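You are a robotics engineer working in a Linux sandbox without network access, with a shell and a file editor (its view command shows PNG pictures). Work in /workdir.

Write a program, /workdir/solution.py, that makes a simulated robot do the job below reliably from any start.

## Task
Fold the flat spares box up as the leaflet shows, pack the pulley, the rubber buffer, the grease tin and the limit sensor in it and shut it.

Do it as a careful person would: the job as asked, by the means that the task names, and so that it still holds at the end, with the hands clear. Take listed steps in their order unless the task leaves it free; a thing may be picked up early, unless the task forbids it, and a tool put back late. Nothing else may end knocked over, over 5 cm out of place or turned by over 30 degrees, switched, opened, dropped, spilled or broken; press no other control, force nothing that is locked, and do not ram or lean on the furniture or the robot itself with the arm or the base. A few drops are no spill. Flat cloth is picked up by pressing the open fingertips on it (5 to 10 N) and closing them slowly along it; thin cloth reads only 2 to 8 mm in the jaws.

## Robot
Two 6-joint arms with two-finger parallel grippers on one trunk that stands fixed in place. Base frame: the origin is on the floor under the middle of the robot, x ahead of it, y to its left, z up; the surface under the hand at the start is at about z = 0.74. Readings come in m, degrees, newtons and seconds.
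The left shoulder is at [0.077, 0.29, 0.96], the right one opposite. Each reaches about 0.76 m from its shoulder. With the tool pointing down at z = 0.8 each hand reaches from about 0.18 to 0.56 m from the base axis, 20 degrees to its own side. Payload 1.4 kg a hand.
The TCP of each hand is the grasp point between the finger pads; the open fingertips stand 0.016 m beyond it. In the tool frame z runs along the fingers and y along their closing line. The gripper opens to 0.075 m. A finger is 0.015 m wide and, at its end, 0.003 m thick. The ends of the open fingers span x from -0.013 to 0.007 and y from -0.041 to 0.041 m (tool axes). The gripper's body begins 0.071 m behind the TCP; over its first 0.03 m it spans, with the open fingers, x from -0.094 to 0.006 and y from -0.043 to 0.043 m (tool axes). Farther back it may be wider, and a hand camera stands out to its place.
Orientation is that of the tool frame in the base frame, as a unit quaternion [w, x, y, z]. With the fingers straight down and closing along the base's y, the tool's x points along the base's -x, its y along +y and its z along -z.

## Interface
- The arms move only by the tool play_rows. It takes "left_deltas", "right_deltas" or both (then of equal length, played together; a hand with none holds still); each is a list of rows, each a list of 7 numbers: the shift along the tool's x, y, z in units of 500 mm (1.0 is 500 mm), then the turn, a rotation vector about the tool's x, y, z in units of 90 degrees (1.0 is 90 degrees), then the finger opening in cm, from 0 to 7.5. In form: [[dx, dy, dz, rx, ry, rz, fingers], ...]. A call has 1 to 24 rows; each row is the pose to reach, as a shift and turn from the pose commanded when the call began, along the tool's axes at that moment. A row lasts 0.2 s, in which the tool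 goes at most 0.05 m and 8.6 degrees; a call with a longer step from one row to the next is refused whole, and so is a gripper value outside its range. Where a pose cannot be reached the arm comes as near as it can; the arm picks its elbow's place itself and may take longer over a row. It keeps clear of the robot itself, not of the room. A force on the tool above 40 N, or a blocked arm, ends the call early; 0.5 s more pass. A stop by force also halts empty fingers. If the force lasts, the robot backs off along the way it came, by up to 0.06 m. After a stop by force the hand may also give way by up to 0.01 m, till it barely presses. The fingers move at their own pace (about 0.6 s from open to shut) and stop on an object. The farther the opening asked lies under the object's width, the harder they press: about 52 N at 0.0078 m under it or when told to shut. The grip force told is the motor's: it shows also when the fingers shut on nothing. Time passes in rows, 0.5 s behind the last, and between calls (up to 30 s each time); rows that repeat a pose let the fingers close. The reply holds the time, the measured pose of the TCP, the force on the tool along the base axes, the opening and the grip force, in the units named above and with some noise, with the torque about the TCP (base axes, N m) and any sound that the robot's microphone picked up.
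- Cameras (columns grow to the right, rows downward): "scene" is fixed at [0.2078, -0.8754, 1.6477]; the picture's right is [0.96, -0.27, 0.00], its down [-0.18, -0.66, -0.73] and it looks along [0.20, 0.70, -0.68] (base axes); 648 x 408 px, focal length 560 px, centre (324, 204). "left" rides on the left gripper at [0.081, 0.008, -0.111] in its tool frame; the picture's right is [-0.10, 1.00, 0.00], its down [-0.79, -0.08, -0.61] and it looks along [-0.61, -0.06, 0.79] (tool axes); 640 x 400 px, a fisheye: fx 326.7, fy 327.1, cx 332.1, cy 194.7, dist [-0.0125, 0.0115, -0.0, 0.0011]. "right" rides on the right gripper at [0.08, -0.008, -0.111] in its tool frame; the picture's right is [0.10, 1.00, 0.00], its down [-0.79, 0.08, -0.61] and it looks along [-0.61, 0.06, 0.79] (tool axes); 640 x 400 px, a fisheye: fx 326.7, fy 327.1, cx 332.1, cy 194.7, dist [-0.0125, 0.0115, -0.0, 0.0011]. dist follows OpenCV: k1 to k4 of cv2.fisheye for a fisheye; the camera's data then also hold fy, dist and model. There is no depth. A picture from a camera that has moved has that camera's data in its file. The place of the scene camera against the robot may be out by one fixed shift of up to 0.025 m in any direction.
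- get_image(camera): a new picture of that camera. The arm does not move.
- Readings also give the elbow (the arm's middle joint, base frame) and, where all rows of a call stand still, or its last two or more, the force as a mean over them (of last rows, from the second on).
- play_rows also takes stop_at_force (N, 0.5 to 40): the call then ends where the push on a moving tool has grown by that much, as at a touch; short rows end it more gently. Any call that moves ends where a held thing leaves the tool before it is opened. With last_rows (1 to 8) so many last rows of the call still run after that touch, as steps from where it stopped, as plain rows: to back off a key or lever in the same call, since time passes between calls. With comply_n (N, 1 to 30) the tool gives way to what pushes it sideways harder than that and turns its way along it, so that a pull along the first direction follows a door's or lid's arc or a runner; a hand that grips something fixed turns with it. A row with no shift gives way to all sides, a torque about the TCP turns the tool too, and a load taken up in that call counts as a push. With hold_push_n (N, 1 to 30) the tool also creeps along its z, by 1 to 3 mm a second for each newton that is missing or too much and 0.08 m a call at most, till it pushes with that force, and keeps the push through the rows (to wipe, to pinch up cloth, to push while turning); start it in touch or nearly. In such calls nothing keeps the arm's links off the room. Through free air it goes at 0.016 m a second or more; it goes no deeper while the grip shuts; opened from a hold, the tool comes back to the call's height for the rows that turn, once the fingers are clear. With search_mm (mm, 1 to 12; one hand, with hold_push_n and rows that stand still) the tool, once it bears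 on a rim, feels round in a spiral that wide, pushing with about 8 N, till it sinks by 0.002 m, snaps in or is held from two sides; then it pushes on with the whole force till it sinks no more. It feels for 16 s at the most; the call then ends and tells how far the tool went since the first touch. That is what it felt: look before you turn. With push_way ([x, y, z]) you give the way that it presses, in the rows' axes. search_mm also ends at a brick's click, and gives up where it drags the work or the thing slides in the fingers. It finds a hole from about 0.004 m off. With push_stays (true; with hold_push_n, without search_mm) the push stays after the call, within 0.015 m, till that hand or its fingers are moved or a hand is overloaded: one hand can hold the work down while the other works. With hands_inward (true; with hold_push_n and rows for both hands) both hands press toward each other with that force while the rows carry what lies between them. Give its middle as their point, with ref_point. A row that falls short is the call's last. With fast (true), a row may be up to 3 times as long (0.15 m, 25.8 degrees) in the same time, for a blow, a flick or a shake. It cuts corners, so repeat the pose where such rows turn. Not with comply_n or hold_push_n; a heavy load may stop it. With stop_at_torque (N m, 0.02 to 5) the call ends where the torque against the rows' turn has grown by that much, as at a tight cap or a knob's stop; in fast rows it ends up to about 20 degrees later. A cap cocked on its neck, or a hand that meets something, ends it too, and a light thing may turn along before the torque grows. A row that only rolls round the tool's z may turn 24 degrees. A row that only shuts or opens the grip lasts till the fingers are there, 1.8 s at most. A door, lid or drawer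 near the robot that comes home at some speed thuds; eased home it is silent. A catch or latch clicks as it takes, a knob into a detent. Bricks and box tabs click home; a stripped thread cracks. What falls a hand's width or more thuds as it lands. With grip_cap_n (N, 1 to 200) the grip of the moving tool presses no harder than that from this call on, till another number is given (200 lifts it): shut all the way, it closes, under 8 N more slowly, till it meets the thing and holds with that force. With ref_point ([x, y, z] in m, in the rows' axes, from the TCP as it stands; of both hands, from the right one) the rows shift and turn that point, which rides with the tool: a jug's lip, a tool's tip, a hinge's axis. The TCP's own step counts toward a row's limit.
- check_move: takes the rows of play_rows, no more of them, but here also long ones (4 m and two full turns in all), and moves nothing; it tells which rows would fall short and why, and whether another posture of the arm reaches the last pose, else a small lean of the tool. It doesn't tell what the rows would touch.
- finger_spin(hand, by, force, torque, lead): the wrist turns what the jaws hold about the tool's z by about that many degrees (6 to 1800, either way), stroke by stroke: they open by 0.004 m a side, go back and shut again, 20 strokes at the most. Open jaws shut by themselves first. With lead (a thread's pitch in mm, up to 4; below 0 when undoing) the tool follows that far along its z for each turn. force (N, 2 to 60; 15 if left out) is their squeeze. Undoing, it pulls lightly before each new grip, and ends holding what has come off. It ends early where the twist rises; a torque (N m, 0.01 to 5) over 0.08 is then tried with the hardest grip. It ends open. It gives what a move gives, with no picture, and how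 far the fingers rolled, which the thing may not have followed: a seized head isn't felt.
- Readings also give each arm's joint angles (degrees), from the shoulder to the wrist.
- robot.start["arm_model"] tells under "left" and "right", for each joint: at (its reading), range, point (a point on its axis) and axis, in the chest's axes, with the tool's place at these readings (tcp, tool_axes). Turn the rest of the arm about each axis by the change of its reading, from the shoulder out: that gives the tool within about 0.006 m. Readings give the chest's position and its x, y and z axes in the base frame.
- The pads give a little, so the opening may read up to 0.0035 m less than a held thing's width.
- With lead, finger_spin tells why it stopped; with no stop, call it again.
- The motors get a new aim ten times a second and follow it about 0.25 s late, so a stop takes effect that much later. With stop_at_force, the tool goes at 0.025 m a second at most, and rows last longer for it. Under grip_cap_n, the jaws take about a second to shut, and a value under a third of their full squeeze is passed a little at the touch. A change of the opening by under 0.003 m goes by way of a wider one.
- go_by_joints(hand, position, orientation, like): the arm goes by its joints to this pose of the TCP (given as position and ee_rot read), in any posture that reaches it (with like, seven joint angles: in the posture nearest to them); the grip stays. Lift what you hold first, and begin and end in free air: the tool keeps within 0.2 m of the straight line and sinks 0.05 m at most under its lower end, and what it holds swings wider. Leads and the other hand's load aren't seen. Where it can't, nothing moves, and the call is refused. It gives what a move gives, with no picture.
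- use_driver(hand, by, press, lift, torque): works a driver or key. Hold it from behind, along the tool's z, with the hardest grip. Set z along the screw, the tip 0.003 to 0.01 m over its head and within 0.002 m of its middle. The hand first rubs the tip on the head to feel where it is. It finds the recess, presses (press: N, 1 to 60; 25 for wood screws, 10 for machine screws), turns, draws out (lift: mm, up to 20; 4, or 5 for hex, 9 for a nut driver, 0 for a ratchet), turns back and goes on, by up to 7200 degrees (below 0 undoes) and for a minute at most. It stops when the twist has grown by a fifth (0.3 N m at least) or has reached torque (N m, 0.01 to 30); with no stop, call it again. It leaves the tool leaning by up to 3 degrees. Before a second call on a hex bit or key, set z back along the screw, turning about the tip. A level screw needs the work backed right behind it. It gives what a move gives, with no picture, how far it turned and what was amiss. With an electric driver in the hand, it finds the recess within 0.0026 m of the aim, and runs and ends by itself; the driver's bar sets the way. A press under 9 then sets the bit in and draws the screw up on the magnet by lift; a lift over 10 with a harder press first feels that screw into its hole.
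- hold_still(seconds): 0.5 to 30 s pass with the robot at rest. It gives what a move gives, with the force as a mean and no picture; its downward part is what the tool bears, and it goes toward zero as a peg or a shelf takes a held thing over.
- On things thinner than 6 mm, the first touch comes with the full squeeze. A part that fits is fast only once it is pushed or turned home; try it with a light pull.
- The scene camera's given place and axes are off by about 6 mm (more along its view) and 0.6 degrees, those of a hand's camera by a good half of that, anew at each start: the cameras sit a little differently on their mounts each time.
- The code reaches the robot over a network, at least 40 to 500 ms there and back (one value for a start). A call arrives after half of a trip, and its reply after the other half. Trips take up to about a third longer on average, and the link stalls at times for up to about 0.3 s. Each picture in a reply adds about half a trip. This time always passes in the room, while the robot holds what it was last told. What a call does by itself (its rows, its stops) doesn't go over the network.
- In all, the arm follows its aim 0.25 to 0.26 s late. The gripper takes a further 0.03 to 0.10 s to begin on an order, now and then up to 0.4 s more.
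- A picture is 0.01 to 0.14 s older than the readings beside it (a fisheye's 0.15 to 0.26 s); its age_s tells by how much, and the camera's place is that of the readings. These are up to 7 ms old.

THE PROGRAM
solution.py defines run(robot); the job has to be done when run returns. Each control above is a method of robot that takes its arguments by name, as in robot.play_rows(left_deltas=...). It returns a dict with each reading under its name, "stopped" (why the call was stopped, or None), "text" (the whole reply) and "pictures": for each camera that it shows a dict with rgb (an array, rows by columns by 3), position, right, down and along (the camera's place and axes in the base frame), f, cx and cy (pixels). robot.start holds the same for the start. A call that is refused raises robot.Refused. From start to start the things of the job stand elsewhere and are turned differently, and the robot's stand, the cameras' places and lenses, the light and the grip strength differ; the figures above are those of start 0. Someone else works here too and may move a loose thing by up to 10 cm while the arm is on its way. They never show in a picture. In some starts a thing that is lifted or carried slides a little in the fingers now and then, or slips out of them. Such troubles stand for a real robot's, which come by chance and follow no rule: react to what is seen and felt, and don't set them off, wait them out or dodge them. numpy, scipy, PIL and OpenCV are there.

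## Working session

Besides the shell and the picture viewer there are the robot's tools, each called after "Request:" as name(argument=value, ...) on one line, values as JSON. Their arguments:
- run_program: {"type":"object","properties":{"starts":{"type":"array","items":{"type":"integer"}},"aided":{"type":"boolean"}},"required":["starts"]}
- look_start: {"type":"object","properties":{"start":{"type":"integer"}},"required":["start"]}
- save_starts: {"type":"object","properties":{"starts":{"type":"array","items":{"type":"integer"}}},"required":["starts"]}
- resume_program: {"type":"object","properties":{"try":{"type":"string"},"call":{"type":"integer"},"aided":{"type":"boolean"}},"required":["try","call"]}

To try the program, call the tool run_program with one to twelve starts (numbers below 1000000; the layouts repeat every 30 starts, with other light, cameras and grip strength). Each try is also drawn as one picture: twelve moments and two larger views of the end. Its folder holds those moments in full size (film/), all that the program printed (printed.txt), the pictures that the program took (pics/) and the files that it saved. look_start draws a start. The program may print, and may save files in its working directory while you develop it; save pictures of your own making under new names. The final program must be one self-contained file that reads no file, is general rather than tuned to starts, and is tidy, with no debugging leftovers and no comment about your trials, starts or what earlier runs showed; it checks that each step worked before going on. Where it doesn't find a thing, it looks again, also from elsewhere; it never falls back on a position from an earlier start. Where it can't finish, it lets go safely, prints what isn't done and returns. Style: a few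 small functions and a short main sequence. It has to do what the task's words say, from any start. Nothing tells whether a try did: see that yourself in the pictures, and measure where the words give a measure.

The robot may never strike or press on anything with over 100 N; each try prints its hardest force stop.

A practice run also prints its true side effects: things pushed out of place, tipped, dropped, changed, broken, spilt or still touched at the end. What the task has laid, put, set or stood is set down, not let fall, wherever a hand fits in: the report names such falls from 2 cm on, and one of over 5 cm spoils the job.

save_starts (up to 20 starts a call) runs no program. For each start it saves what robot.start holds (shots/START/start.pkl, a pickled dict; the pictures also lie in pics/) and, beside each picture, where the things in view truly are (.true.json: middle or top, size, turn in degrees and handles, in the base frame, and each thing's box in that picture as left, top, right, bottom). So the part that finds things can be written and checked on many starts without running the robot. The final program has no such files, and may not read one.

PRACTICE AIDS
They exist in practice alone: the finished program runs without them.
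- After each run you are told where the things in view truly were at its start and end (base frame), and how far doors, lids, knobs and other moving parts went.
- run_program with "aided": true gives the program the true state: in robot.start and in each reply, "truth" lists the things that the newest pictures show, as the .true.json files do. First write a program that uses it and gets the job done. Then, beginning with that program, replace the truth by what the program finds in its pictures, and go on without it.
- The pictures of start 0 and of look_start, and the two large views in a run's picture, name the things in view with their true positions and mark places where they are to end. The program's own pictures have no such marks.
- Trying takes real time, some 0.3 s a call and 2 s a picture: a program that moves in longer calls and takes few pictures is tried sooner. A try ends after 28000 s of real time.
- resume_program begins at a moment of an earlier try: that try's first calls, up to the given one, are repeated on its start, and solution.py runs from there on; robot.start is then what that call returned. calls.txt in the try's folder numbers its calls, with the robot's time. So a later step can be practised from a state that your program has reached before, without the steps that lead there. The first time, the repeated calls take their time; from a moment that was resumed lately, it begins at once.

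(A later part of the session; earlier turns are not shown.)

```bash
cd /workdir && cat src/zcoll.py src/zdev.py; cat ed.py; cat off.py
```

```text
def spheres(arm,q,w,true=True):
    T,ax,p=arm.chain(q)
    S=[]
    def add(P,r,n): S.append((*P,r,n))
    for s in (1,-1):
        for x,y,z,r in ((-.003,.002,.010,.005),(-.007,.004,-.012,.011),(-.014,.007,-.04,.017),(-.04,.004,-.058,.016)): add(apply(T,(x,s*min(w/2+y,.04),z)),r,0)
    for x in (-.079,-.044,-.009):
        for y in (-.031,0,.031): add(apply(T,(x,y,-.086)),.019,1)
    for z in (-.12,-.145,-.17): add(apply(T,(-.043,0,z)),.031,2)
    for x in (.005,.025,.045,.065): add(apply(T,(x,0,-.122)),.009,3)
    add(apply(T,(.086,0,-.118)),.02,3)
    add(p[4],.034,4); add(p[4]+.015*ax[4],.034,4); add((p[3]+p[5])/2,.036,4)
    for s in (-.012,.012): add(p[3]+s*ax[3],.036,5)
    d=p[3]-p[2]; n=np.cross(ax[2],d/norm(d)); n*=np.sign(n[2]); 
    for s in np.linspace(0,.9,8): add(p[3]-s*d+n*.06*s*1.0,.034,5)
    add(p[2],.052,6)
    for s in np.linspace(0,.9,7): add(p[1]+s*(p[2]-p[1]),.037,7)
    S=np.array(S)
    if true: S[:,:3]=apply(arm.foot(),S[:,:3])
    return S
LINKS='finger body motor camera wrist forearm elbow upper'.split()
def gap(A,B):
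    D=norm(A[:,None,:3]-B[None,:,:3],axis=2)-A[:,None,3]-B[None,:,3]
    i,j=np.unravel_index(D.argmin(),D.shape); return D[i,j],LINKS[int(A[i,4])]+'/'+LINKS[int(B[j,4])]

# ======== development
import pickle,sys,time,traceback,os
np.set_printoptions(formatter={'float':lambda v:f'{v:.0f}'},linewidth=250)
TN={k:'flat spares box '+k.replace('far','left').replace('near','right').replace('wing','lid wing').replace('flap','lid flap') for k in PANELS if k!='base'}
SH={k:''.join(w[0] for w in k.split()).upper() if ' ' in k else k for k in PANELS}
SH.update({'front wall':'front','far wing':'Fwing','near wing':'Nwing','back wall':'back','inner wall':'inner','wall top':'top'})
class D: tries=2; calls=0; out=None; truth={}; fresh={}; gauge=np.zeros(3); mingap=(1,''); looks=[]; fix=False; bot=None; verbose=0
def P(*a): print(D.calls,*a,file=D.out,flush=True); print(D.calls,*a,file=D.det,flush=True)
def caller(depth=2):
    f=sys._getframe(depth)
    while f.f_code.co_name in ('move','hover','go','braced','park','dmove','dlook','look','<lambda>','act','call','note'): f=f.f_back
    return f.f_code.co_name
class Proxy:
    def __init__(s,r): s.r=r; s.start=r.start; s.Refused=r.Refused
    def __getattr__(s,n):
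        def call(**kw):
            D.calls+=1
            try: rep=getattr(s.r,n)(**kw)
            except s.r.Refused as e: P('  ! refused',n,str(e)[:150]); raise
            if n=='go_by_joints': P('  ! resync',kw['hand'])
            if n=='get_image':
                D.fresh={t['name']:t for t in rep.get('truth',[])}; D.truth.update(D.fresh)
            D.reply=rep
            for l in rep['text'].split('\n'):
                if l.strip() and n!='get_image' and 'joints allow' not in l and not l.startswith(('t:','left_','right_','chest','stops so')): P('  !',caller(),l[:170])
            b=D.bot
            if n=='play_rows': D.last=(caller(),rep)
            if b and n!='get_image':
                g=gap(*[spheres(a,a.q+a.unread(a.weight(a.q)),a.width) for a in b.arms])
                if g[0]<.006: P(f'  ~ gap {g[0]*1000:.0f} {g[1]}')
            return rep
        return call
def true_angles():
    a={k:D.fresh[n]['now'] for k,n in TN.items() if n in D.fresh}
    if 'inner wall' in a and 'wall top' in a: a['inner wall']=(a['inner wall']+a['wall top'])/2
    else: a.pop('inner wall',None)
    a.pop('wall top',None); return a
def true_pose():
    t=D.fresh.get('flat spares box')
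    return None if t is None else np.array([*t['centre'][:2],(t['yaw']+360)%360-180])
_track=Tracker.track
def dtrack(s,view,moved):
    tip=lambda: (inv(s.box.pose)@view.arm.hand(view.q,view.weight)@TIP)[:3,3]
    rec=dict(call=D.calls,tag=caller(),state=s.state.copy(),spread=s.spread.copy(),postures=dict(s.postures),arm=view.arm.name,q=view.q,width=view.width,moved=dict(moved),true=true_angles(),pose=true_pose(),lens={k:v for k,v in view.lens.items() if k!='rgb'})
    before=tip(); t=time.process_time(); ok=_track(s,view,moved); t=time.process_time()-t; rec['after']=s.state.copy()
    with open('looks.pkl','ab') as f: pickle.dump(rec,f)
    tr=rec['true']; b=s.box
    ang=' '.join(f"{SH[k]}={b[k]:.0f}"+(f"({tr[k]:.0f})" if k in tr else '') for k in STATE[3:] if k in moved or k in tr and abs(tr[k]-b[k])>5)
    tp=rec['pose']; e='' if tp is None else (b.state[:3]-tp-D.gauge)*[1000,1000,1]
    P(rec['tag'],view.arm.name[0],('' if ok else 'LOST ')+f'{s.agreement(view):.2f}',f'd{(tip()-before)*1000}',ang,f'e{e}' if tp is not None and (abs(e).max()>3.5 or D.verbose) else '',f'slow{t:.1f}' if t>1.2 else '')
    if D.fix:
        for k in tr:
            if abs(tr[k]-b[k])>9: b[k]=tr[k]; P('  FIX',k)
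    return ok
Tracker.track=dtrack
_recover=Tracker.recover
def drecover(s,views):
    before=s.state.copy(); spread=s.spread.copy(); ok=_recover(s,views); D.fresh=D.truth; tr=true_angles(); b=s.box; tp=true_pose()
    P('recover',ok,[round(float(s.agreement(v)),2) for v in views],' '.join(f"{SH[k]}={b[k]:.0f}({tr[k]:.0f})" for k in tr if abs(tr[k]-b[k])>4),tp is not None and (b.state[:3]-tp-D.gauge)*[1000,1000,1])
    if D.fix:
        for k in tr:
            if abs(tr[k]-b[k])>9: b[k]=tr[k]
    return ok
Tracker.recover=drecover
_pry=pry
def pry(bot,arm,name,lead,*a):
    e=_pry(bot,arm,name,lead,*a); P(f'   pry {name} lead {lead:.1f} {a} excess {e*1000:.1f}'); return e
_move=Worker.move
def dmove(s,plans,*a,**kw):
    r=_move(s,plans,*a,**kw); c=caller(); Bi=inv(s.box.pose)
    print(D.calls,c,*[f"| {arm.name[0].upper() if arm in plans else arm.name[0]} {(Bi@arm.tip())[:3,3]*1000} lag{Bi[:3,:3]@arm.lag()*1000} w{arm.width*1000:.1f} F{Bi[:3,:3]@np.array(D.reply.get(arm.name+'_mean force',D.reply[arm.name+'_force']))} want{-Bi[:3,:3]@arm.way.force}" for arm in s.arms],file=D.det,flush=True)
    return r
Worker.move=dmove
_pick=pick_up
def pick_up(bot,name):
    r=_pick(bot,name); t=D.truth.get(name)
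    P('pick',name,r and f'{r[0].name} h{r[1]:.0f} lean{r[2]} w{r[0].width*1000:.1f}','err',t and (bot.parts[name].place[:2]-t['centre'][:2]-D.gauge[:2])*1000); return r
_carry=carry
def carry(bot,name,*a):
    r=_carry(bot,name,*a); P('carry',name,r); return r
def save(bot,tag):
    arms=[{k:v for k,v in a.__dict__.items() if k!='errors'} for a in bot.arms]
    for a in arms: a['way']=tuple(a['way'])
    pickle.dump(dict(state=bot.tracker.state,spread=bot.tracker.spread,postures=bot.tracker.postures,arms=arms,parts={k:tuple(v) for k,v in bot.parts.items()},free=bot.free,station=bot.station,packed=bot.packed,calls=D.calls,gauge=D.gauge,truth=D.truth),open(tag+'.pkl','wb'))
    P('== SAVE',tag,bot.box.state[:3]*[1000,1000,1],f'cpu {time.process_time():.0f}')
def restore(robot,path):
    d=pickle.load(open(path,'rb')); bot=Worker.__new__(Worker); bot.robot=robot; t=bot.tracker=Tracker()
    t.state[:]=d['state']; t.spread=d['spread']; t.postures=d['postures']; bot.box=t.box; bot.arms=[]
    for a,sl in zip(d['arms'],Tracker.ARMS.values()):
        arm=Arm.__new__(Arm); arm.__dict__.update(a); arm.way=Way(*a['way']); arm.errors=t.state[sl]; bot.arms.append(arm)
    bot.left,bot.right=bot.arms; bot.parts={k:Sighting(*v) for k,v in d['parts'].items()}; bot.free=d['free']; bot.sounds=''; bot.station=d['station']; bot.packed=d['packed']
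    D.calls=d['calls']; D.gauge=d['gauge']; D.truth=d['truth']; return bot
def after_survey(bot):
    t=D.truth.get('flat spares box')
    if t: D.gauge=bot.box.state[:3]-[*t['centre'][:2],(t['yaw']+360)%360-180]
    P('gauge',D.gauge*[1000,1000,1],{k.split()[-1]:((v.place[:2]-D.truth[k]['centre'][:2]-D.gauge[:2])*1000,round(float(v.score),2)) for k,v in bot.parts.items() if k in D.truth},'edge',GRID[bot.free>0][:,0].min().round(3))
    cv2.imwrite('free.png',bot.free[::-1,::-1]*255)
def dev(robot,steps=None,resume=None):
    D.out=open('out.txt','w'); D.det=open('det.txt','w'); robot=Proxy(robot); D.truth={t['name']:t for t in robot.start.get('truth',[])}
    if resume:
        import glob
        f=[f for f in glob.glob(f'/workdir/runs/{resume[0]:03d}_*/{resume[1]}.pkl') if f.split('/')[-2].split('_')[1]==os.getcwd().split('_')[-1]]
        bot=restore(robot,(f or glob.glob(f'/workdir/runs/{resume[0]:03d}_*/{resume[1]}.pkl'))[0])
        steps=steps or STEPS[[s.__name__ for s in STEPS].index(resume[1])+1:]
    else: bot=Worker(robot); pickle.dump({k:v for k,v in robot.start.items() if k!='pictures'},open('start.pkl','wb'))
    D.bot=bot
    try:
        for st in steps or STEPS:
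            for attempt in range(D.tries):
                try:
                    if attempt: start_over(bot)
                    st(bot); break
                except (Mishap,robot.Refused) as e:
                    P('MISHAP',e)
                    if attempt==D.tries-1: raise
            if st is survey: after_survey(bot)
            save(bot,st.__name__)
        P('DONE')
    except (Mishap,robot.Refused) as e: P('UNFINISHED',e)
    except Exception: P('CRASH',traceback.format_exc()[-500:]); return
    let_go(bot)
_view=Worker.view
def dview(s,arm):
    v=_view(s,arm)
    with open('views.pkl','ab') as f: pickle.dump(dict(call=D.calls,tag=caller(),arm=arm.name,q=v.q,width=v.width,state=s.tracker.state.copy(),truth=D.fresh,lens={k:x for k,x in v.lens.items() if k!='rgb'}),f)
    return v
Worker.view=dview
def sub(p,*pairs):
    p='/workdir/src/'+p; s=open(p).read()
    for a,b in zip(pairs[::2],pairs[1::2]):
        assert s.count(a)==1,(p,a,s.count(a))
        s=s.replace(a,b)
    open(p,'w').write(s)
def fn(p,name,new):
    """replace a top-level function or a method (Class.name)"""
    import ast
    p='/workdir/src/'+p; s=open(p).read(); body=ast.parse(s).body
    for part in name.split('.'):
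        node=[n for n in body if getattr(n,'name',None)==part][0]; body=node.body
    L=s.split('\n'); a=min([node.lineno]+[d.lineno for d in node.decorator_list])-1; b=node.end_lineno
    if not new:
        while b<len(L) and not L[b].strip(): b+=1
    L[a:b]=new.strip('\n').split('\n') if new else []
    open(p,'w').write('\n'.join(L))
import pickle,glob,os,cv2,numpy as np,importlib,sys
import solution as S
from solution import *
def recs(path):
    out=[]
    if os.path.exists(path):
        with open(path,'rb') as f:
            while True:
                try: out.append(pickle.load(f))
                except EOFError: break
    return out
def setup(d):
    p=d+'/start.pkl'
    if not os.path.exists(p): p=sorted(glob.glob('/workdir/runs/*_'+d.split('_')[-1]+'/start.pkl'))[-1]
    st=pickle.load(open(p,'rb')); t=Tracker(); arms={n:Arm(n,st,t.state[s]) for n,s in Tracker.ARMS.items()}
    return t,arms
def picfiles(d):
    return [f for f in sorted(glob.glob(d+'/pics/*.png'),key=lambda f:int(os.path.basename(f).split('_')[0])) if '/000_' not in f]
def mkview(arms,r,f):
    a=arms[r['arm']]; a.q=r['q']; a.width=r['width']
    return View(a,dict(r['lens'],rgb=cv2.imread(f)[...,::-1]))
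def load(d):
    t,arms=setup(d); V=recs(d+'/views.pkl'); F=picfiles(d)
    for r,f in zip(V,F): r['file']=f; assert r['arm'] in f
    return t,arms,V
def draw(view,box,scale=1):
    im=np.uint8(np.clip(255*(view.rgb[...,::-1]/255)**.75,0,255)).copy()
    for u in view.project(box.place(POINTS)):
        if abs(u).max()<2000: cv2.circle(im,tuple(np.int32(u*4)),2,(255,120,0),-1,cv2.LINE_AA,2)
    for u in view.contour(box)[2]: cv2.circle(im,tuple(np.int32(u*4)),4,(0,0,255),-1,cv2.LINE_AA,2)
    return cv2.resize(im,None,fx=scale,fy=scale,interpolation=cv2.INTER_AREA)
def sheet(ims,cols):
    while len(ims)%cols: ims.append(ims[0]*0)
    cv2.imwrite('/workdir/v/a.png',np.vstack([np.hstack(ims[i:i+cols]) for i in range(0,len(ims),cols)]))
```

Request:
run_program(starts=[26,18,17], aided=true)

```text
start 26: the program ran to its end; ended at 106 s after 64 calls; force stops 0; side effects: none; picture: runs/060_start26/film.png
truly, at the start (base frame, m): flat spares box middle [0.351, 0.028, 0.741], turned 170.0 degrees; pulley middle [0.55, 0.185, 0.749], turned 179.0 degrees; flat spares box inside top [0.351, 0.027, 0.743], turned 170.0 degrees; rubber buffer middle [0.567, -0.119, 0.749], turned -114.0 degrees; grease tin middle [0.558, 0.03, 0.749], turned -34.0 degrees; limit sensor middle [0.595, 0.126, 0.748], turned 98.0 degrees; flat spares box back wall middle [0.333, -0.07, 0.741], turned to -0.0 degrees (shut 90.0, open 0.0); flat spares box lid middle [0.316, -0.164, 0.741], turned to 0.0 degrees (shut 90.0, open 0.0); flat spares box right lid wing middle [0.232, -0.152, 0.741], turned to 0.0 degrees (shut 90.0, open 0.0); flat spares box right back ear middle [0.24, -0.053, 0.741], turned to 0.0 degrees (shut 90.0, open 0.0); flat spares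 box left lid wing middle [0.399, -0.182, 0.741], turned to 0.0 degrees (shut 90.0, open 0.0); flat spares box left back ear middle [0.427, -0.086, 0.741], turned to 0.0 degrees (shut 90.0, open 0.0); flat spares box inner wall middle [0.378, 0.18, 0.741], turned to 0.0 degrees (shut 90.0, open 0.0); flat spares box wall top middle [0.373, 0.154, 0.741], turned to -0.0 degrees (shut 90.0, open 0.0); flat spares box right front ear middle [0.276, 0.146, 0.741], turned to -0.0 degrees (shut 90.0, open 0.0); flat spares box lid flap middle [0.3, -0.253, 0.741], turned to 0.0 degrees (shut 90.0, open 0.0)
truly, at the end (base frame, m): flat spares box middle [0.34, -0.03, 0.742], turned -179.0 degrees; pulley middle [0.55, 0.185, 0.749], turned 179.0 degrees; flat spares box inside top [0.341, -0.032, 0.743], turned -179.0 degrees; rubber buffer middle [0.567, -0.119, 0.749], turned -114.0 degrees; grease tin middle [0.558, 0.03, 0.749], turned -34.0 degrees; limit sensor middle [0.595, 0.126, 0.748], turned 98.0 degrees; flat spares box lid middle [0.343, -0.225, 0.741], turned to 0.0 degrees (shut 90.0, open 0.0); flat spares box right lid wing middle [0.258, -0.229, 0.742], turned to 0.7 degrees (shut 90.0, open 0.0); flat spares box lid flap middle [0.344, -0.316, 0.742], turned to 0.8 degrees (shut 90.0, open 0.0); flat spares box left lid wing middle [0.428, -0.227, 0.742], turned to 0.7 degrees (shut 90.0, open 0.0); flat spares box back wall middle [0.342, -0.13, 0.742], turned to -0.0 degrees (shut 90.0, open 0.0); flat spares box inner wall middle [0.339, 0.124, 0.742], turned to -0.0 degrees (shut 90.0, open 0.0); flat spares box right back ear middle [0.247, -0.131, 0.742], turned to 0.1 degrees (shut 90.0, open 0.0); flat spares box wall top middle [0.339, 0.097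, 0.742], turned to 1.0 degrees (shut 90.0, open 0.0); white guide roller middle [0.375, 0.39, 0.746], turned -90.0 degrees; flat spares box left back ear middle [0.437, -0.129, 0.742], turned to 0.2 degrees (shut 90.0, open 0.0)
truly, parts that move: flat spares box back wall turns from 90 (shut) to 0 (open) degrees: -0 at the start, -0.1 to -0 on the way, -0 at the end; flat spares box lid turns from 90 (shut) to 0 (open) degrees: 0 at the start, 0 to 0.1 on the way, 0 at the end; flat spares box right lid wing turns from 90 (shut) to 0 (open) degrees: 0 at the start, 0 to 0.7 on the way, 0.7 at the end; flat spares box right back ear turns from 90 (shut) to 0 (open) degrees: 0 at the start, 0 to 0.1 on the way, 0.1 at the end; flat spares box left lid wing turns from 90 (shut) to 0 (open) degrees: 0 at the start, 0 to 0.8 on the way, 0.7 at the end; flat spares box left back ear turns from 90 (shut) to 0 (open) degrees: 0 at the start, 0 to 0.2 on the way, 0.2 at the end; flat spares box inner wall turns from 90 (shut) to 0 (open) degrees: 0 at the start, 0 to 0 on the way, -0 at the end; flat spares box wall top turns from 90 (shut) to 0 (open) degrees: -0 at the start, -0 to 1.4 on the way, 1 at the end

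start 18: the program ran to its end; ended at 140 s after 96 calls; force stops 0; side effects: none; picture: runs/060_start18/film.png
truly, at the start (base frame, m): flat spares box middle [0.36, 0.019, 0.741], turned -175.0 degrees; pulley middle [0.601, 0.005, 0.749], turned 83.0 degrees; flat spares box inside top [0.36, 0.018, 0.743], turned -175.0 degrees; rubber buffer middle [0.531, 0.125, 0.749], turned -149.0 degrees; grease tin middle [0.634, 0.217, 0.749], turned -13.0 degrees; limit sensor middle [0.568, -0.074, 0.748], turned 68.0 degrees; flat spares box inner wall middle [0.347, 0.173, 0.741], turned to 0.0 degrees (shut 90.0, open 0.0); flat spares box wall top middle [0.349, 0.146, 0.741], turned to -0.0 degrees (shut 90.0, open 0.0); flat spares box front wall middle [0.351, 0.119, 0.741], turned to -0.0 degrees (shut 90.0, open 0.0); flat spares box back wall middle [0.369, -0.081, 0.741], turned to -0.0 degrees (shut 90.0, open 0.0); flat spares box right back ear middle [0.274, -0.088, 0.741], turned to 0.0 degrees (shut 90.0, open 0.0); flat spares box left front ear middle [0.446, 0.13, 0.741], turned to -0.0 degrees (shut 90.0, open 0.0); flat spares box right side middle [0.265, 0.011, 0.741], turned to -0.0 degrees (shut 90.0, open 0.0); flat spares box right front ear middle [0.257, 0.113, 0.741], turned to -0.0 degrees (shut 90.0, open 0.0); flat spares box lid middle [0.377, -0.175, 0.741], turned to 0.0 degrees (shut 90.0, open 0.0); flat spares box right lid wing middle [0.292, -0.185, 0.741], turned to 0.0 degrees (shut 90.0, open 0.0)
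truly, at the end (base frame, m): flat spares box middle [0.335, -0.041, 0.741], turned -180.0 degrees; pulley middle [0.601, 0.005, 0.749], turned 83.0 degrees; flat spares box inside top [0.335, -0.043, 0.743], turned -180.0 degrees; rubber buffer middle [0.531, 0.125, 0.749], turned -149.0 degrees; grease tin middle [0.634, 0.217, 0.749], turned -13.0 degrees; limit sensor middle [0.568, -0.074, 0.748], turned 68.0 degrees; flat spares box lid middle [0.336, -0.236, 0.741], turned to 0.0 degrees (shut 90.0, open 0.0); flat spares box right lid wing middle [0.252, -0.24, 0.742], turned to 0.7 degrees (shut 90.0, open 0.0); flat spares box lid flap middle [0.337, -0.326, 0.742], turned to 0.8 degrees (shut 90.0, open 0.0); flat spares box back wall middle [0.336, -0.141, 0.741], turned to -0.0 degrees (shut 90.0, open 0.0); flat spares box left lid wing middle [0.421, -0.238, 0.742], turned to 0.8 degrees (shut 90.0, open 0.0); flat spares box right back ear middle [0.241, -0.141, 0.742], turned to 0.0 degrees (shut 90.0, open 0.0); flat spares box inner wall middle [0.333, 0.113, 0.742], turned to 0.1 degrees (shut 90.0, open 0.0); orange bridge bar middle [0.35, 0.38, 0.744], turned 0.0 degrees; flat spares box wall top middle [0.334, 0.086, 0.742], turned to 1.0 degrees (shut 90.0, open 0.0); flat spares box left back ear middle [0.431, -0.14, 0.742], turned to 0.1 degrees (shut 90.0, open 0.0)
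truly, parts that move: flat spares box inner wall turns from 90 (shut) to 0 (open) degrees: 0 at the start, 0 to 0.1 on the way, 0.1 at the end; flat spares box wall top turns from 90 (shut) to 0 (open) degrees: -0 at the start, -0 to 1.3 on the way, 1 at the end; flat spares box front wall turns from 90 (shut) to 0 (open) degrees: -0 at the start, -0.2 to -0 on the way, -0 at the end; flat spares box back wall turns from 90 (shut) to 0 (open) degrees: -0 at the start, -0.1 to -0 on the way, -0 at the end; flat spares box right back ear turns from 90 (shut) to 0 (open) degrees: 0 at the start, 0 to 0.1 on the way, 0 at the end; flat spares box left front ear turns from 90 (shut) to 0 (open) degrees: -0 at the start, -0 to 0.2 on the way, 0.1 at the end; flat spares box right side turns from 90 (shut) to 0 (open) degrees: -0 at the start, -0 to -0 on the way, -0 at the end; flat spares box right front ear turns from 90 (shut) to 0 (open) degrees: -0 at the start, -0 to 0.1 on the way, 0.1 at the end

start 17: the program ran to its end; ended at 71 s after 45 calls; force stops 0; side effects: none; picture: runs/060_start17/film.png
truly, at the start (base frame, m): flat spares box middle [0.336, 0.01, 0.741], turned 165.0 degrees; pulley middle [0.525, 0.163, 0.749], turned 140.0 degrees; flat spares box inside top [0.336, 0.008, 0.743], turned 165.0 degrees; rubber buffer middle [0.537, 0.037, 0.749], turned 161.0 degrees; grease tin middle [0.576, -0.073, 0.749], turned -169.0 degrees; limit sensor middle [0.563, -0.137, 0.748], turned 100.0 degrees; flat spares box left lid wing middle [0.365, -0.204, 0.741], turned to 0.0 degrees (shut 90.0, open 0.0); flat spares box right front ear middle [0.272, 0.134, 0.741], turned to -0.0 degrees (shut 90.0, open 0.0); flat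 spares box front wall middle [0.363, 0.107, 0.741], turned to -0.0 degrees (shut 90.0, open 0.0); flat spares box wall top middle [0.37, 0.133, 0.741], turned to -0.0 degrees (shut 90.0, open 0.0); flat spares box lid middle [0.284, -0.178, 0.741], turned to 0.0 degrees (shut 90.0, open 0.0); flat spares box inner wall middle [0.377, 0.158, 0.741], turned to 0.0 degrees (shut 90.0, open 0.0); flat spares box left back ear middle [0.401, -0.111, 0.741], turned to 0.0 degrees (shut 90.0, open 0.0); flat spares box right side middle [0.245, 0.035, 0.741], turned to -0.0 degrees (shut 90.0, open 0.0); flat spares box back wall middle [0.31, -0.087, 0.741], turned to -0.0 degrees (shut 90.0, open 0.0); flat spares box lid flap middle [0.26, -0.265, 0.741], turned to 0.0 degrees (shut 90.0, open 0.0)
truly, at the end (base frame, m): flat spares box middle [0.355, 0.036, 0.741], turned 178.0 degrees; pulley middle [0.525, 0.163, 0.749], turned 140.0 degrees; flat spares box inside top [0.355, 0.034, 0.743], turned 178.0 degrees; rubber buffer middle [0.537, 0.037, 0.749], turned 161.0 degrees; grease tin middle [0.576, -0.073, 0.749], turned -169.0 degrees; limit sensor middle [0.563, -0.137, 0.748], turned 100.0 degrees; flat spares box lid flap middle [0.346, -0.249, 0.742], turned to 0.0 degrees (shut 90.0, open 0.0); white guide roller middle [0.375, 0.29, 0.746], turned -90.0 degrees; flat spares box inner wall middle [0.36, 0.19, 0.742], turned to -0.0 degrees (shut 90.0, open 0.0); flat spares box lid middle [0.349, -0.159, 0.742], turned to -0.0 degrees (shut 90.0, open 0.0); orange bridge bar middle [0.3, 0.33, 0.744], turned 0.0 degrees; flat spares box right lid wing middle [0.264, -0.159, 0.742], turned to 0.2 degrees (shut 90.0, open 0.0); flat spares box wall top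 middle [0.359, 0.163, 0.742], turned to 0.7 degrees (shut 90.0, open 0.0); flat spares box right front ear middle [0.263, 0.142, 0.742], turned to 0.0 degrees (shut 90.0, open 0.0); flat spares box front wall middle [0.358, 0.136, 0.742], turned to 0.0 degrees (shut 90.0, open 0.0); flat spares box left lid wing middle [0.433, -0.165, 0.742], turned to 0.3 degrees (shut 90.0, open 0.0)
truly, parts that move: flat spares box left lid wing turns from 90 (shut) to 0 (open) degrees: 0 at the start, 0 to 0.3 on the way, 0.3 at the end; flat spares box right front ear turns from 90 (shut) to 0 (open) degrees: -0 at the start, -0 to -0 on the way, 0 at the end; flat spares box front wall turns from 90 (shut) to 0 (open) degrees: -0 at the start, -0.1 to -0 on the way, 0 at the end; flat spares box wall top turns from 90 (shut) to 0 (open) degrees: -0 at the start, -0 to 0.7 on the way, 0.7 at the end; flat spares box lid turns from 90 (shut) to 0 (open) degrees: 0 at the start, -0.1 to 0.1 on the way, -0 at the end; flat spares box inner wall turns from 90 (shut) to 0 (open) degrees: 0 at the start, 0 to 0 on the way, -0 at the end; flat spares box left back ear turns from 90 (shut) to 0 (open) degrees: 0 at the start, 0 to 0.1 on the way, 0.1 at the end; flat spares box right side turns from 90 (shut) to 0 (open) degrees: -0 at the start, -0 to 0.1 on the way, 0.1 at the end
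```

```bash
cd /workdir && grep "RES\|TR " runs/060_*/out.txt | cut -c6-220
```

```text
060_start17/out.txt:26 TR outer [-538 437 237] [-1285 436 162] F [-2 3 2]
060_start17/out.txt:27 TR outer [-547 449 114] [-1294 445 41] F [-1 2 3]
060_start17/out.txt:28 TR outer [-544 452 99] [-1290 448 27] F [-3 3 3]
060_start17/out.txt:29 TR outer [-546 448 94] [-1292 445 22] F [-2 3 4]
060_start17/out.txt:30 TR outer [-542 451 88] [-1288 447 16] F [-4 4 7]
060_start17/out.txt:31 TR outer [-545 451 84] [-1292 449 14] F [-2 3 11]
060_start17/out.txt:32 TR outer [-543 456 82] [-1290 451 12] F [-3 3 16]
060_start17/out.txt:33 TR outer [-522 443 132] [-1268 438 55] F [1 -1 -4]
060_start17/out.txt:34 TR outer [-525 461 91] [-1272 453 19] F [-3 3 4]
060_start17/out.txt:35 TR outer [-456 440 106] [-1202 445 26] F [-4 3 2]
060_start17/out.txt:36 TR outer [-449 449 98] [-1195 453 19] F [-3 0 3]
060_start17/out.txt:37 TR outer [-442 452 86] [-1189 454 19] F [-6 2 7]
060_start17/out.txt:38 TR outer [-443 452 87] [-1190 454 20] F [-1 -0 6]
060_start17/out.txt:39 TR outer [-446 457 81] [-1193 459 16] F [-2 -1 13]
060_start17/out.txt:40 TR outer [-455 458 79] [-1202 460 13] F [1 -1 20]
060_start17/out.txt:41 TR outer [-470 462 61] [-1217 465 -0] F [-0 2 26]
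060_start18/out.txt:22 RES 2 [-12 61]->[2 -2] [13 65]->[-4 -4]
060_start18/out.txt:32 RES 2 [-4 -98]->[-5 7] [-88 -96]->[15 4]
060_start18/out.txt:42 RES 2 [8 11]->[8 2] [100 19]->[-40 -6]
060_start18/out.txt:52 RES 2 [18 55]->[-11 -2] [-90 70]->[10 -9]
060_start18/out.txt:62 RES 2 [-17 -21]->[3 3] [51 -30]->[-18 4]
060_start18/out.txt:72 RES 2 [12 -3]->[1 1] [33 -4]->[-10 1]
060_start18/out.txt:82 RES 2 [-21 -1]->[12 -2] [-10 -1]->[4 -2]
060_start18/out.txt:92 RES 2 [-12 -78]->[-1 9] [-4 -78]->[1 9]
060_start26/out.txt:18 RES 1 [-25 58]->[10 -0] [70 57]->[-13 -3]
060_start26/out.txt:24 RES 1 [-11 -100]->[-4 11] [-79 -97]->[18 9]
060_start26/out.txt:30 RES 1 [6 6]->[-1 -1] [97 14]->[-54 -9]
060_start26/out.txt:36 RES 1 [27 58]->[-12 -6] [-76 73]->[14 -14]
060_start26/out.txt:42 RES 1 [-16 -17]->[7 4] [48 -25]->[-23 6]
060_start26/out.txt:48 RES 1 [8 -4]->[-5 1] [38 -6]->[-24 2]
060_start26/out.txt:54 RES 1 [-15 -1]->[10 -0] [4 -2]->[-3 -0]
060_start26/out.txt:60 RES 1 [-10 -80]->[-2 16] [3 -80]->[-1 16]
```

```bash
cd /workdir && sed -n '/RES/,$p' runs/060_start18/det.txt | cut -c1-200 | head -50; echo;  sed -n '/RES/,$p' runs/060_start26/det.txt | cut -c1-200 | head -24
```

```text
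22 RES 2 [-12 61]->[2 -2] [13 65]->[-4 -4]
23 drag2 | L [-1 110 43] lag[1 -0 -1] w0.0 F[-1 1 3] want[0 0 0] | R [-3 -152 42] lag[3 2 1] w0.0 F[0 0 2] want[0 0 0]
24 drag2 | L [-1 110 2] lag[2 -0 0] w0.0 F[1 1 2] want[0 0 8] | R [-2 -151 1] lag[3 1 0] w0.0 F[-6 -2 4] want[0 0 8]
25 drag2 | L [-24 20 1] lag[4 -19 0] w0.0 F[-2 9 9] want[0 0 8] | R [-101 -232 1] lag[-9 -8 1] w0.0 F[5 2 6] want[0 0 8]
26 drag2 | L [-20 2 92] lag[-1 -0 0] w0.0 F[-0 0 -3] want[0 0 0] | R [-111 -239 92] lag[1 -1 1] w0.0 F[0 -0 -2] want[0 0 0]
27 drag2 | L [-20 3 92] lag[-0 -0 0] w0.0 F[0 -0 -3] want[0 0 0] | r [-112 -239 92] lag[2 -1 1] w0.0 F[0 0 -3] want[0 0 0]
28   ! resync left
29 drag2 | l [-20 0 93] lag[-1 2 -1] w0.0 F[0 0 -2] want[0 0 0] | R [-112 -239 92] lag[1 -1 0] w0.0 F[0 0 -3] want[0 0 0]
30   ! resync right
31 drag2 l 0.97 d[2 -6 -1]   
32 drag2 r 0.98 d[-3 -0 -0]   
32 RES 2 [-4 -98]->[-5 7] [-88 -96]->[15 4]
33 drag2 | L [-1 111 44] lag[1 -1 -1] w0.0 F[2 -1 2] want[0 0 0] | R [-2 -148 42] lag[2 -2 1] w0.0 F[-4 -4 2] want[0 0 0]
34 drag2 | L [-2 110 1] lag[2 -0 1] w0.0 F[2 -0 3] want[0 0 8] | R [-3 -149 2] lag[3 -1 0] w0.0 F[-2 -2 2] want[0 0 8]
35 drag2 | L [7 126 0] lag[7 7 2] w0.0 F[-5 -2 8] want[0 0 8] | R [86 -124 1] lag[24 6 0] w0.0 F[-10 -2 8] want[0 0 8]
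36 drag2 | L [12 131 91] lag[1 2 1] w0.0 F[0 -1 -4] want[0 0 0] | R [105 -115 89] lag[5 -3 4] w0.0 F[5 2 -2] want[0 0 0]
37 drag2 | L [12 131 92] lag[1 2 1] w0.0 F[1 -1 -3] want[0 0 0] | r [105 -115 89] lag[5 -3 3] w0.0 F[5 2 -2] want[0 0 0]
38   ! resync left
39 drag2 | l [12 129 93] lag[1 3 -0] w0.0 F[6 -2 -1] want[0 0 0] | R [105 -115 89] lag[5 -3 3] w0.0 F[5 2 -2] want[0 0 0]
40   ! resync right
41 drag2 l 0.98 d[-9 -0 0]   
42 drag2 r 0.98 d[0 0 0]   
42 RES 2 [8 11]->[8 2] [100 19]->[-40 -6]
43 drag2 | L [-1 110 44] lag[1 0 -2] w0.0 F[-1 2 4] want[0 0 0] | R [-3 -150 46] lag[3 0 -3] w0.0 F[7 2 -3] want[0 0 0]
44 drag2 | L [-3 110 2] lag[4 0 -0] w0.0 F[-1 3 3] want[0 0 8] | R [-2 -149 2] lag[3 -1 -0] w0.0 F[-3 -1 2] want[0 0 8]
45 drag2 | L [18 165 1] lag[10 10 1] w0.0 F[2 -5 6] want[0 0 8] | R [-84 -73 2] lag[-9 7 0] w0.0 F[5 -1 6] want[0 0 8]
46 drag2 | L [25 173 91] lag[1 2 2] w0.0 F[1 -1 -3] want[0 0 0] | R [-95 -63 94] lag[2 -2 -2] w0.0 F[0 1 -4] want[0 0 0]
47 drag2 | L [25 173 91] lag[2 2 2] w0.0 F[1 -0 -3] want[0 0 0] | r [-96 -63 95] lag[3 -2 -2] w0.0 F[-1 -1 -2] want[0 0 0]
48   ! resync left
49 drag2 | l [28 171 93] lag[-2 4 -1] w0.0 F[-0 1 -2] want[0 0 0] | R [-96 -63 95] lag[3 -2 -3] w0.0 F[-0 -1 -2] want[0 0 0]
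50   ! resync right
51 drag2 l 0.99 d[9 4 0]  e[-1 4 0] 
52 drag2 r 0.99 d[1 1 -1]   
52 RES 2 [18 55]->[-11 -2] [-90 70]->[10 -9]
53 drag2 | L [-3 109 43] lag[3 1 -0] w0.0 F[-0 -1 2] want[0 0 0] | R [-3 -152 42] lag[3 2 1] w0.0 F[-0 0 3] want[0 0 0]
54 drag2 | L [-0 109 3] lag[1 1 -1] w0.0 F[0 0 2] want[0 0 8] | R [-1 -151 1] lag[2 2 1] w0.0 F[2 3 2] want[0 0 8]
55 drag2 | L [-10 86 1] lag[-5 -12 1] w0.0 F[7 5 12] want[0 0 8] | R [53 -169 1] lag[16 1 1] w0.0 F[-8 -2 8] want[0 0 8]
56 drag2 | L [-14 75 90] lag[-2 -1 3] w0.0 F[-0 -0 -4] want[0 0 0] | R [68 -168 92] lag[1 -1 1] w0.0 F[-1 0 -4] want[0 0 0]
57 drag2 | L [-14 75 90] lag[-2 -1 2] w0.0 F[0 -1 -3] want[0 0 0] | r [67 -168 92] lag[1 -0 1] w0.0 F[-0 1 -3] want[0 0 0]
58   ! resync left
59 drag2 | l [-15 74 93] lag[-1 1 -0] w0.0 F[7 -1 -1] want[0 0 0] | R [68 -168 92] lag[1 -0 0] w0.0 F[1 1 -3] want[0 0 0]
60   ! resync right
61 drag2 l 0.97 d[-4 -2 -0]   
62 drag2 r 0.99 d[0 -2 0]   
62 RES 2 [-17 -21]->[3 3] [51 -30]->[-18 4]
63 drag2 | L [-0 109 45] lag[0 1 -2] w0.0 F[-1 -0 2] want[0 0 0] | R [-3 -148 44] lag[3 -2 -2] w0.0 F[1 0 3] want[0 0 0]
64 drag2 | L [-2 109 2] lag[3 1 0] w0.0 F[-2 1 2] want[0 0 8] | R [-3 -151 1] lag[3 1 1] w0.0 F[-5 -3 5] want[0 0 8]
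65 drag2 | L [6 108 0] lag[19 -3 1] w0.0 F[-9 1 10] want[0 0 8] | R [27 -155 1] lag[20 3 1] w0.0 F[-8 -1 8] want[0 0 8]
66 drag2 | L [23 104 89] lag[1 2 4] w0.0 F[0 -1 -4] want[0 0 0] | R [44 -151 89] lag[1 -0 4] w0.0 F[0 -1 -3] want[0 0 0]
67 drag2 | L [23 104 90] lag[1 2 3] w0.0 F[-1 -1 -3] want[0 0 0] | r [44 -152 89] lag[2 -0 4] w0.0 F[0 0 -3] want[0 0 0]

18 RES 1 [-25 58]->[10 -0] [70 57]->[-13 -3]
19 drag2 | L [-0 108 43] lag[0 2 -0] w0.0 F[-5 4 2] want[0 0 0] | R [-2 -150 42] lag[2 -0 1] w0.0 F[8 5 -3] want[0 0 0]
20 drag2 | L [-2 110 2] lag[3 -1 -1] w0.0 F[-4 1 10] want[0 0 12] | R [-3 -152 0] lag[3 1 1] w0.0 F[-1 0 8] want[0 0 12]
21 drag2 | L [-27 29 2] lag[7 -26 -1] w0.0 F[-2 9 13] want[0 0 12] | R [-76 -236 2] lag[-17 -11 0] w0.0 F[5 5 7] want[0 0 12]
22 drag2 | L [-21 4 93] lag[-0 -0 0] w0.0 F[0 0 -4] want[0 0 0] | R [-93 -243 94] lag[1 -2 -1] w0.0 F[0 -0 -4] want[0 0 0]
23 drag2 l 0.99 d[5 -12 -2]  e[-4 1 1] 
24 drag2 r 0.99 d[-3 -1 -1]   
24 RES 1 [-11 -100]->[-4 11] [-79 -97]->[18 9]
25 drag2 | L [-1 112 43] lag[1 -2 -0] w0.0 F[-0 0 3] want[0 0 0] | R [1 -151 43] lag[-1 1 -1] w0.0 F[-5 -3 1] want[0 0 0]
26 drag2 | L [-1 111 1] lag[2 -1 0] w0.0 F[-5 3 8] want[0 0 12] | R [1 -152 1] lag[1 2 1] w0.0 F[-0 -1 6] want[0 0 12]
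27 drag2 | L [5 120 0] lag[6 2 1] w0.0 F[-4 -1 9] want[0 0 12] | R [86 -135 1] lag[19 10 -0] w0.0 F[-11 -3 8] want[0 0 12]
28 drag2 | L [8 119 92] lag[1 2 0] w0.0 F[0 -1 -4] want[0 0 0] | R [103 -127 91] lag[-0 2 1] w0.0 F[-1 -1 -3] want[0 0 0]
29 drag2 l 0.98 d[-1 1 0]   
30 drag2 r 0.99 d[2 0 1]   
30 RES 1 [6 6]->[-1 -1] [97 14]->[-54 -9]
31 drag2 | L [-0 109 42] lag[0 1 0] w0.0 F[0 1 2] want[0 0 0] | R [-2 -151 43] lag[2 1 0] w0.0 F[6 2 -2] want[0 0 0]
32 drag2 | L [-2 112 1] lag[3 -2 0] w0.0 F[-4 2 9] want[0 0 12] | R [-2 -151 1] lag[3 1 0] w0.0 F[-1 -0 6] want[0 0 12]
33 drag2 | L [24 168 1] lag[11 6 0] w0.0 F[-5 -3 10] want[0 0 12] | R [-65 -82 1] lag[-13 15 1] w0.0 F[2 -6 10] want[0 0 12]
34 drag2 | L [33 173 92] lag[0 0 0] w0.0 F[1 -1 -2] want[0 0 0] | R [-75 -70 92] lag[-3 3 1] w0.0 F[0 0 -4] want[0 0 0]
35 drag2 l 0.98 d[9 6 0]  e[1 6 0] 
36 drag2 r 0.97 d[2 2 -1]   
36 RES 1 [27 58]->[-12 -6] [-76 73]->[14 -14]
37 drag2 | L [-2 109 44] lag[2 1 -1] w0.0 F[-0 0 2] want[0 0 0] | R [0 -151 42] lag[-0 1 1] w0.0 F[-2 -2 3] want[0 0 0]
38 drag2 | L [-3 110 1] lag[3 0 0] w0.0 F[-4 1 9] want[0 0 12] | R [0 -152 1] lag[1 1 1] w0.0 F[1 0 7] want[0 0 12]
```

```bash
cd /workdir && ./show.sh 59 | cut -c1-1500
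```

```text
== 059_start10
12 == SAVE survey [349 136 13] cpu 5
15 ! drag_blank stopped in row 5 (right hand): 40N; 15 MISHAP a move was stopped; 19 ! resync left; 21 ! resync right; 30 recover True [0.99, 0.99, 0.99, 0.98, 0.98, 0.98] [0 -1 -1]; 33 ! drag_blank stopped in row 5 (right hand): 40N; 33 MISHAP a move was stopped; 33 UNFINISHED a move was stopped; 37 ! resync left; 39 ! resync right
== 059_start17
12 == SAVE survey [339 0 -17] cpu 5
19 drag_blank 0.98 d[-14 4 -1]  ; 31 pry inner=6(8) x6; 43 pry FS=9(11) x3; 52 sweep FS=79(80); 60 pry NS=2(0) x14; 66 pry NS=2(0) x10; 72 pry NS=3(1) x7; 78 pry NS=2(1) x15; 84 pry NS=11(10) x-4; 93 sweep NS=80(80) NFE=0(-10) NBE=-0(-10); 93 FIX near front ear; 93 FIX near back ear; 94 == SAVE fold_sides [359 31 -3] cpu 10
100 push_ear FS=80(80); 103 push_ear FS=76(76) FBE=70(77); 105 push_ear NS=82(80); 108 push_ear FBE=70(77) NS=75(75) NBE=70(66); 115 push_ear FS=76(76); 118 push_ear FS=77(76) FFE=75(74); 120 push_ear NS=76(75); 123 push_ear NS=73(73) NFE=70(70); 123 == SAVE fold_ears [359 31 -3] cpu 14
125 raise_front_wall inner=5(8); 129 raise_front_wall front=23(26) inner=23(23); 145 roll_inner_wall LOST 0.00 d[-0 0 -0] e[-3 11 -0] front=90(55) inner=90(38) FS=90(80) FFE=90(80) NS=90(80) NFE=90(80); 145 FIX front wall; 145 FIX inner wall; 145 FIX far side; 145 FIX far front ear; 145 FIX near side; 145 FIX near front ear; 145 MISHAP the box is not where it should be; 158 recover True [0.99, 0.98, 0.99, 0.98, 0.97, 0.95] front=47(52) NBE=68(55) [-2 2 1]; 174 roll_inner_wall LOST 0.02 d[-0 0 -0] e[-6 -4 0] front=90(89) inner=90(74) FS=90(89) FFE=90(90) NS=90(89) NFE=90(90); 174 FIX inner wall; 174 MISHAP the box is not where it should be; 174 UNFINISHED the box is not where it should be
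== 059_start26
12 == SAVE survey [355 22 -11] cpu 5
19 drag_blank 0.99 d[-11 3 -1]  ; 31 pry inner=7(8) x5; 43 pry FS=11(12) x3; 52 sweep FS=81(80); 60 pry NS=2(0) x17; 66 pry NS=1(0) x11; 72 pry NS=1(0) x17; 78 pry NS=1(0) x18; 84 pry NS=1(0) x3; 84 MISHAP the edge of the near side could not be lifted; 97 recover True [0.99, 0.99, 0.98, 0.95, 0.95, 0.96] [-1 2 -0]; 108 pry NS=11(11) x4; 117 sweep NS=81(81) NFE=-0(-7) NBE=-0(-7); 118 == SAVE fold_sides [357 28 -2] cpu 17
124 push_ear FS=82(80) NFE=-0(-7); 127 push_ear FS=75(76) FBE=76(75) NFE=-0(-7) NBE=-0(-7); 129 push_ear NS=63(81) NFE=-1(-7) NBE=-1(-7); 129 FIX near side; 132 push_ear FS=71(76) NS=77(74) NFE=-2(-7) NBE=70(71); 139 push_ear FS=77(76); 142 push_ear FS=78(77) FFE=74(74); 144 push_ear NS=63(74); 144 FIX near side; 147 push_ear NS=75(74) NFE=68(72); 147 == SAVE fold_ears [357 29 -1] cpu 21
149 raise_front_wall inner=6(8); 153 raise_front_wall front=22(26) inner=25(23); 169 roll_inner_wall LOST 0.02 d[0 0 -0] e[-3 9 -0] front=90(59) inner=90(36) FS=90(81) FFE=90(82) NS=90(81) NFE=90(83); 169 FIX front wall; 169 FIX inner wall; 169 FIX far side; 169 MISHAP the box is not where it should be; 182 recover True [0.99, 0.98, 0.99, 0.96, 0.95, 0.96] front=46(51) NFE=89(80) NBE=69(57) [-2 3 0]; 194 ! roll_inner_wall stopped in row 12 (left hand): 50N; 194 MISHAP a move was stopped; 194 UNFINISHED a move was stopped; 198 ! resync left; 200 ! resync right
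== 059_start6
12 == SAVE survey [364 -6 -28] cpu 5
17 pick pulley right h23 lean10 w32.8 err [3 -5]; 20 carry pulley True; 27 drag_blank 0.99 d[-22 5 -2] e[0 4 0] ; 47 pry inner=6(7) x8; 59 pry FS=11(11) x5; 68 sweep FS=79(80); 76 pry NS=7(6) x5; 82 pry NS=15(14) x-2; 90 sweep NS=79(79); 91 == SAVE fold_sides [376 31 -0] cpu 10
97 push_ear FS=81(80); 100 push_ear FS=74(75) FBE=75(75); 102 push_ear NS=77(79); 105 push_ear NS=73(73) NBE=68(71); 112 push_ear FS=77(75); 115 push_ear FS=77(76) FFE=73(74); 117 push_ear NS=69(73); 120 push_ear NS=72(72) NFE=68(72); 120 == SAVE fold_ears [376 29 -0] cpu 13
122 raise_front_wall inner=5(7); 126 raise_front_wall front=25(27) inner=22(22); 142 roll_inner_wall LOST 0.00 d[0 0 -0]  front=90(89) inner=90(73) FS=90(87) FFE=90(90) NS=90(87) NFE=90(90); 142 FIX inner wall; 142 MISHAP the box is not where it should be; 155 recover True [0.98, 0.77, 0.93, 0.83, 0.9, 0.82] front=43(52) inner=61(44) FFE=90(80) NFE=90(79) NBE=69(49) [0 5 0]; 171 roll_inner_wall LOST 0.14 d[-0 0 0] e[-7 58 3] front=90(18) inner=90(41) FS=90(80) FFE=90(73) NS=90(79) NFE=90(72); 171 FIX front wall; 171 FIX inner wall; 171 FIX far side; 171 FIX far front ear; 171 FIX near side; 171 FIX near front ear; 171 MISHAP the box is not where it should be; 171 UNFINISHED the box is not where it should be
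```

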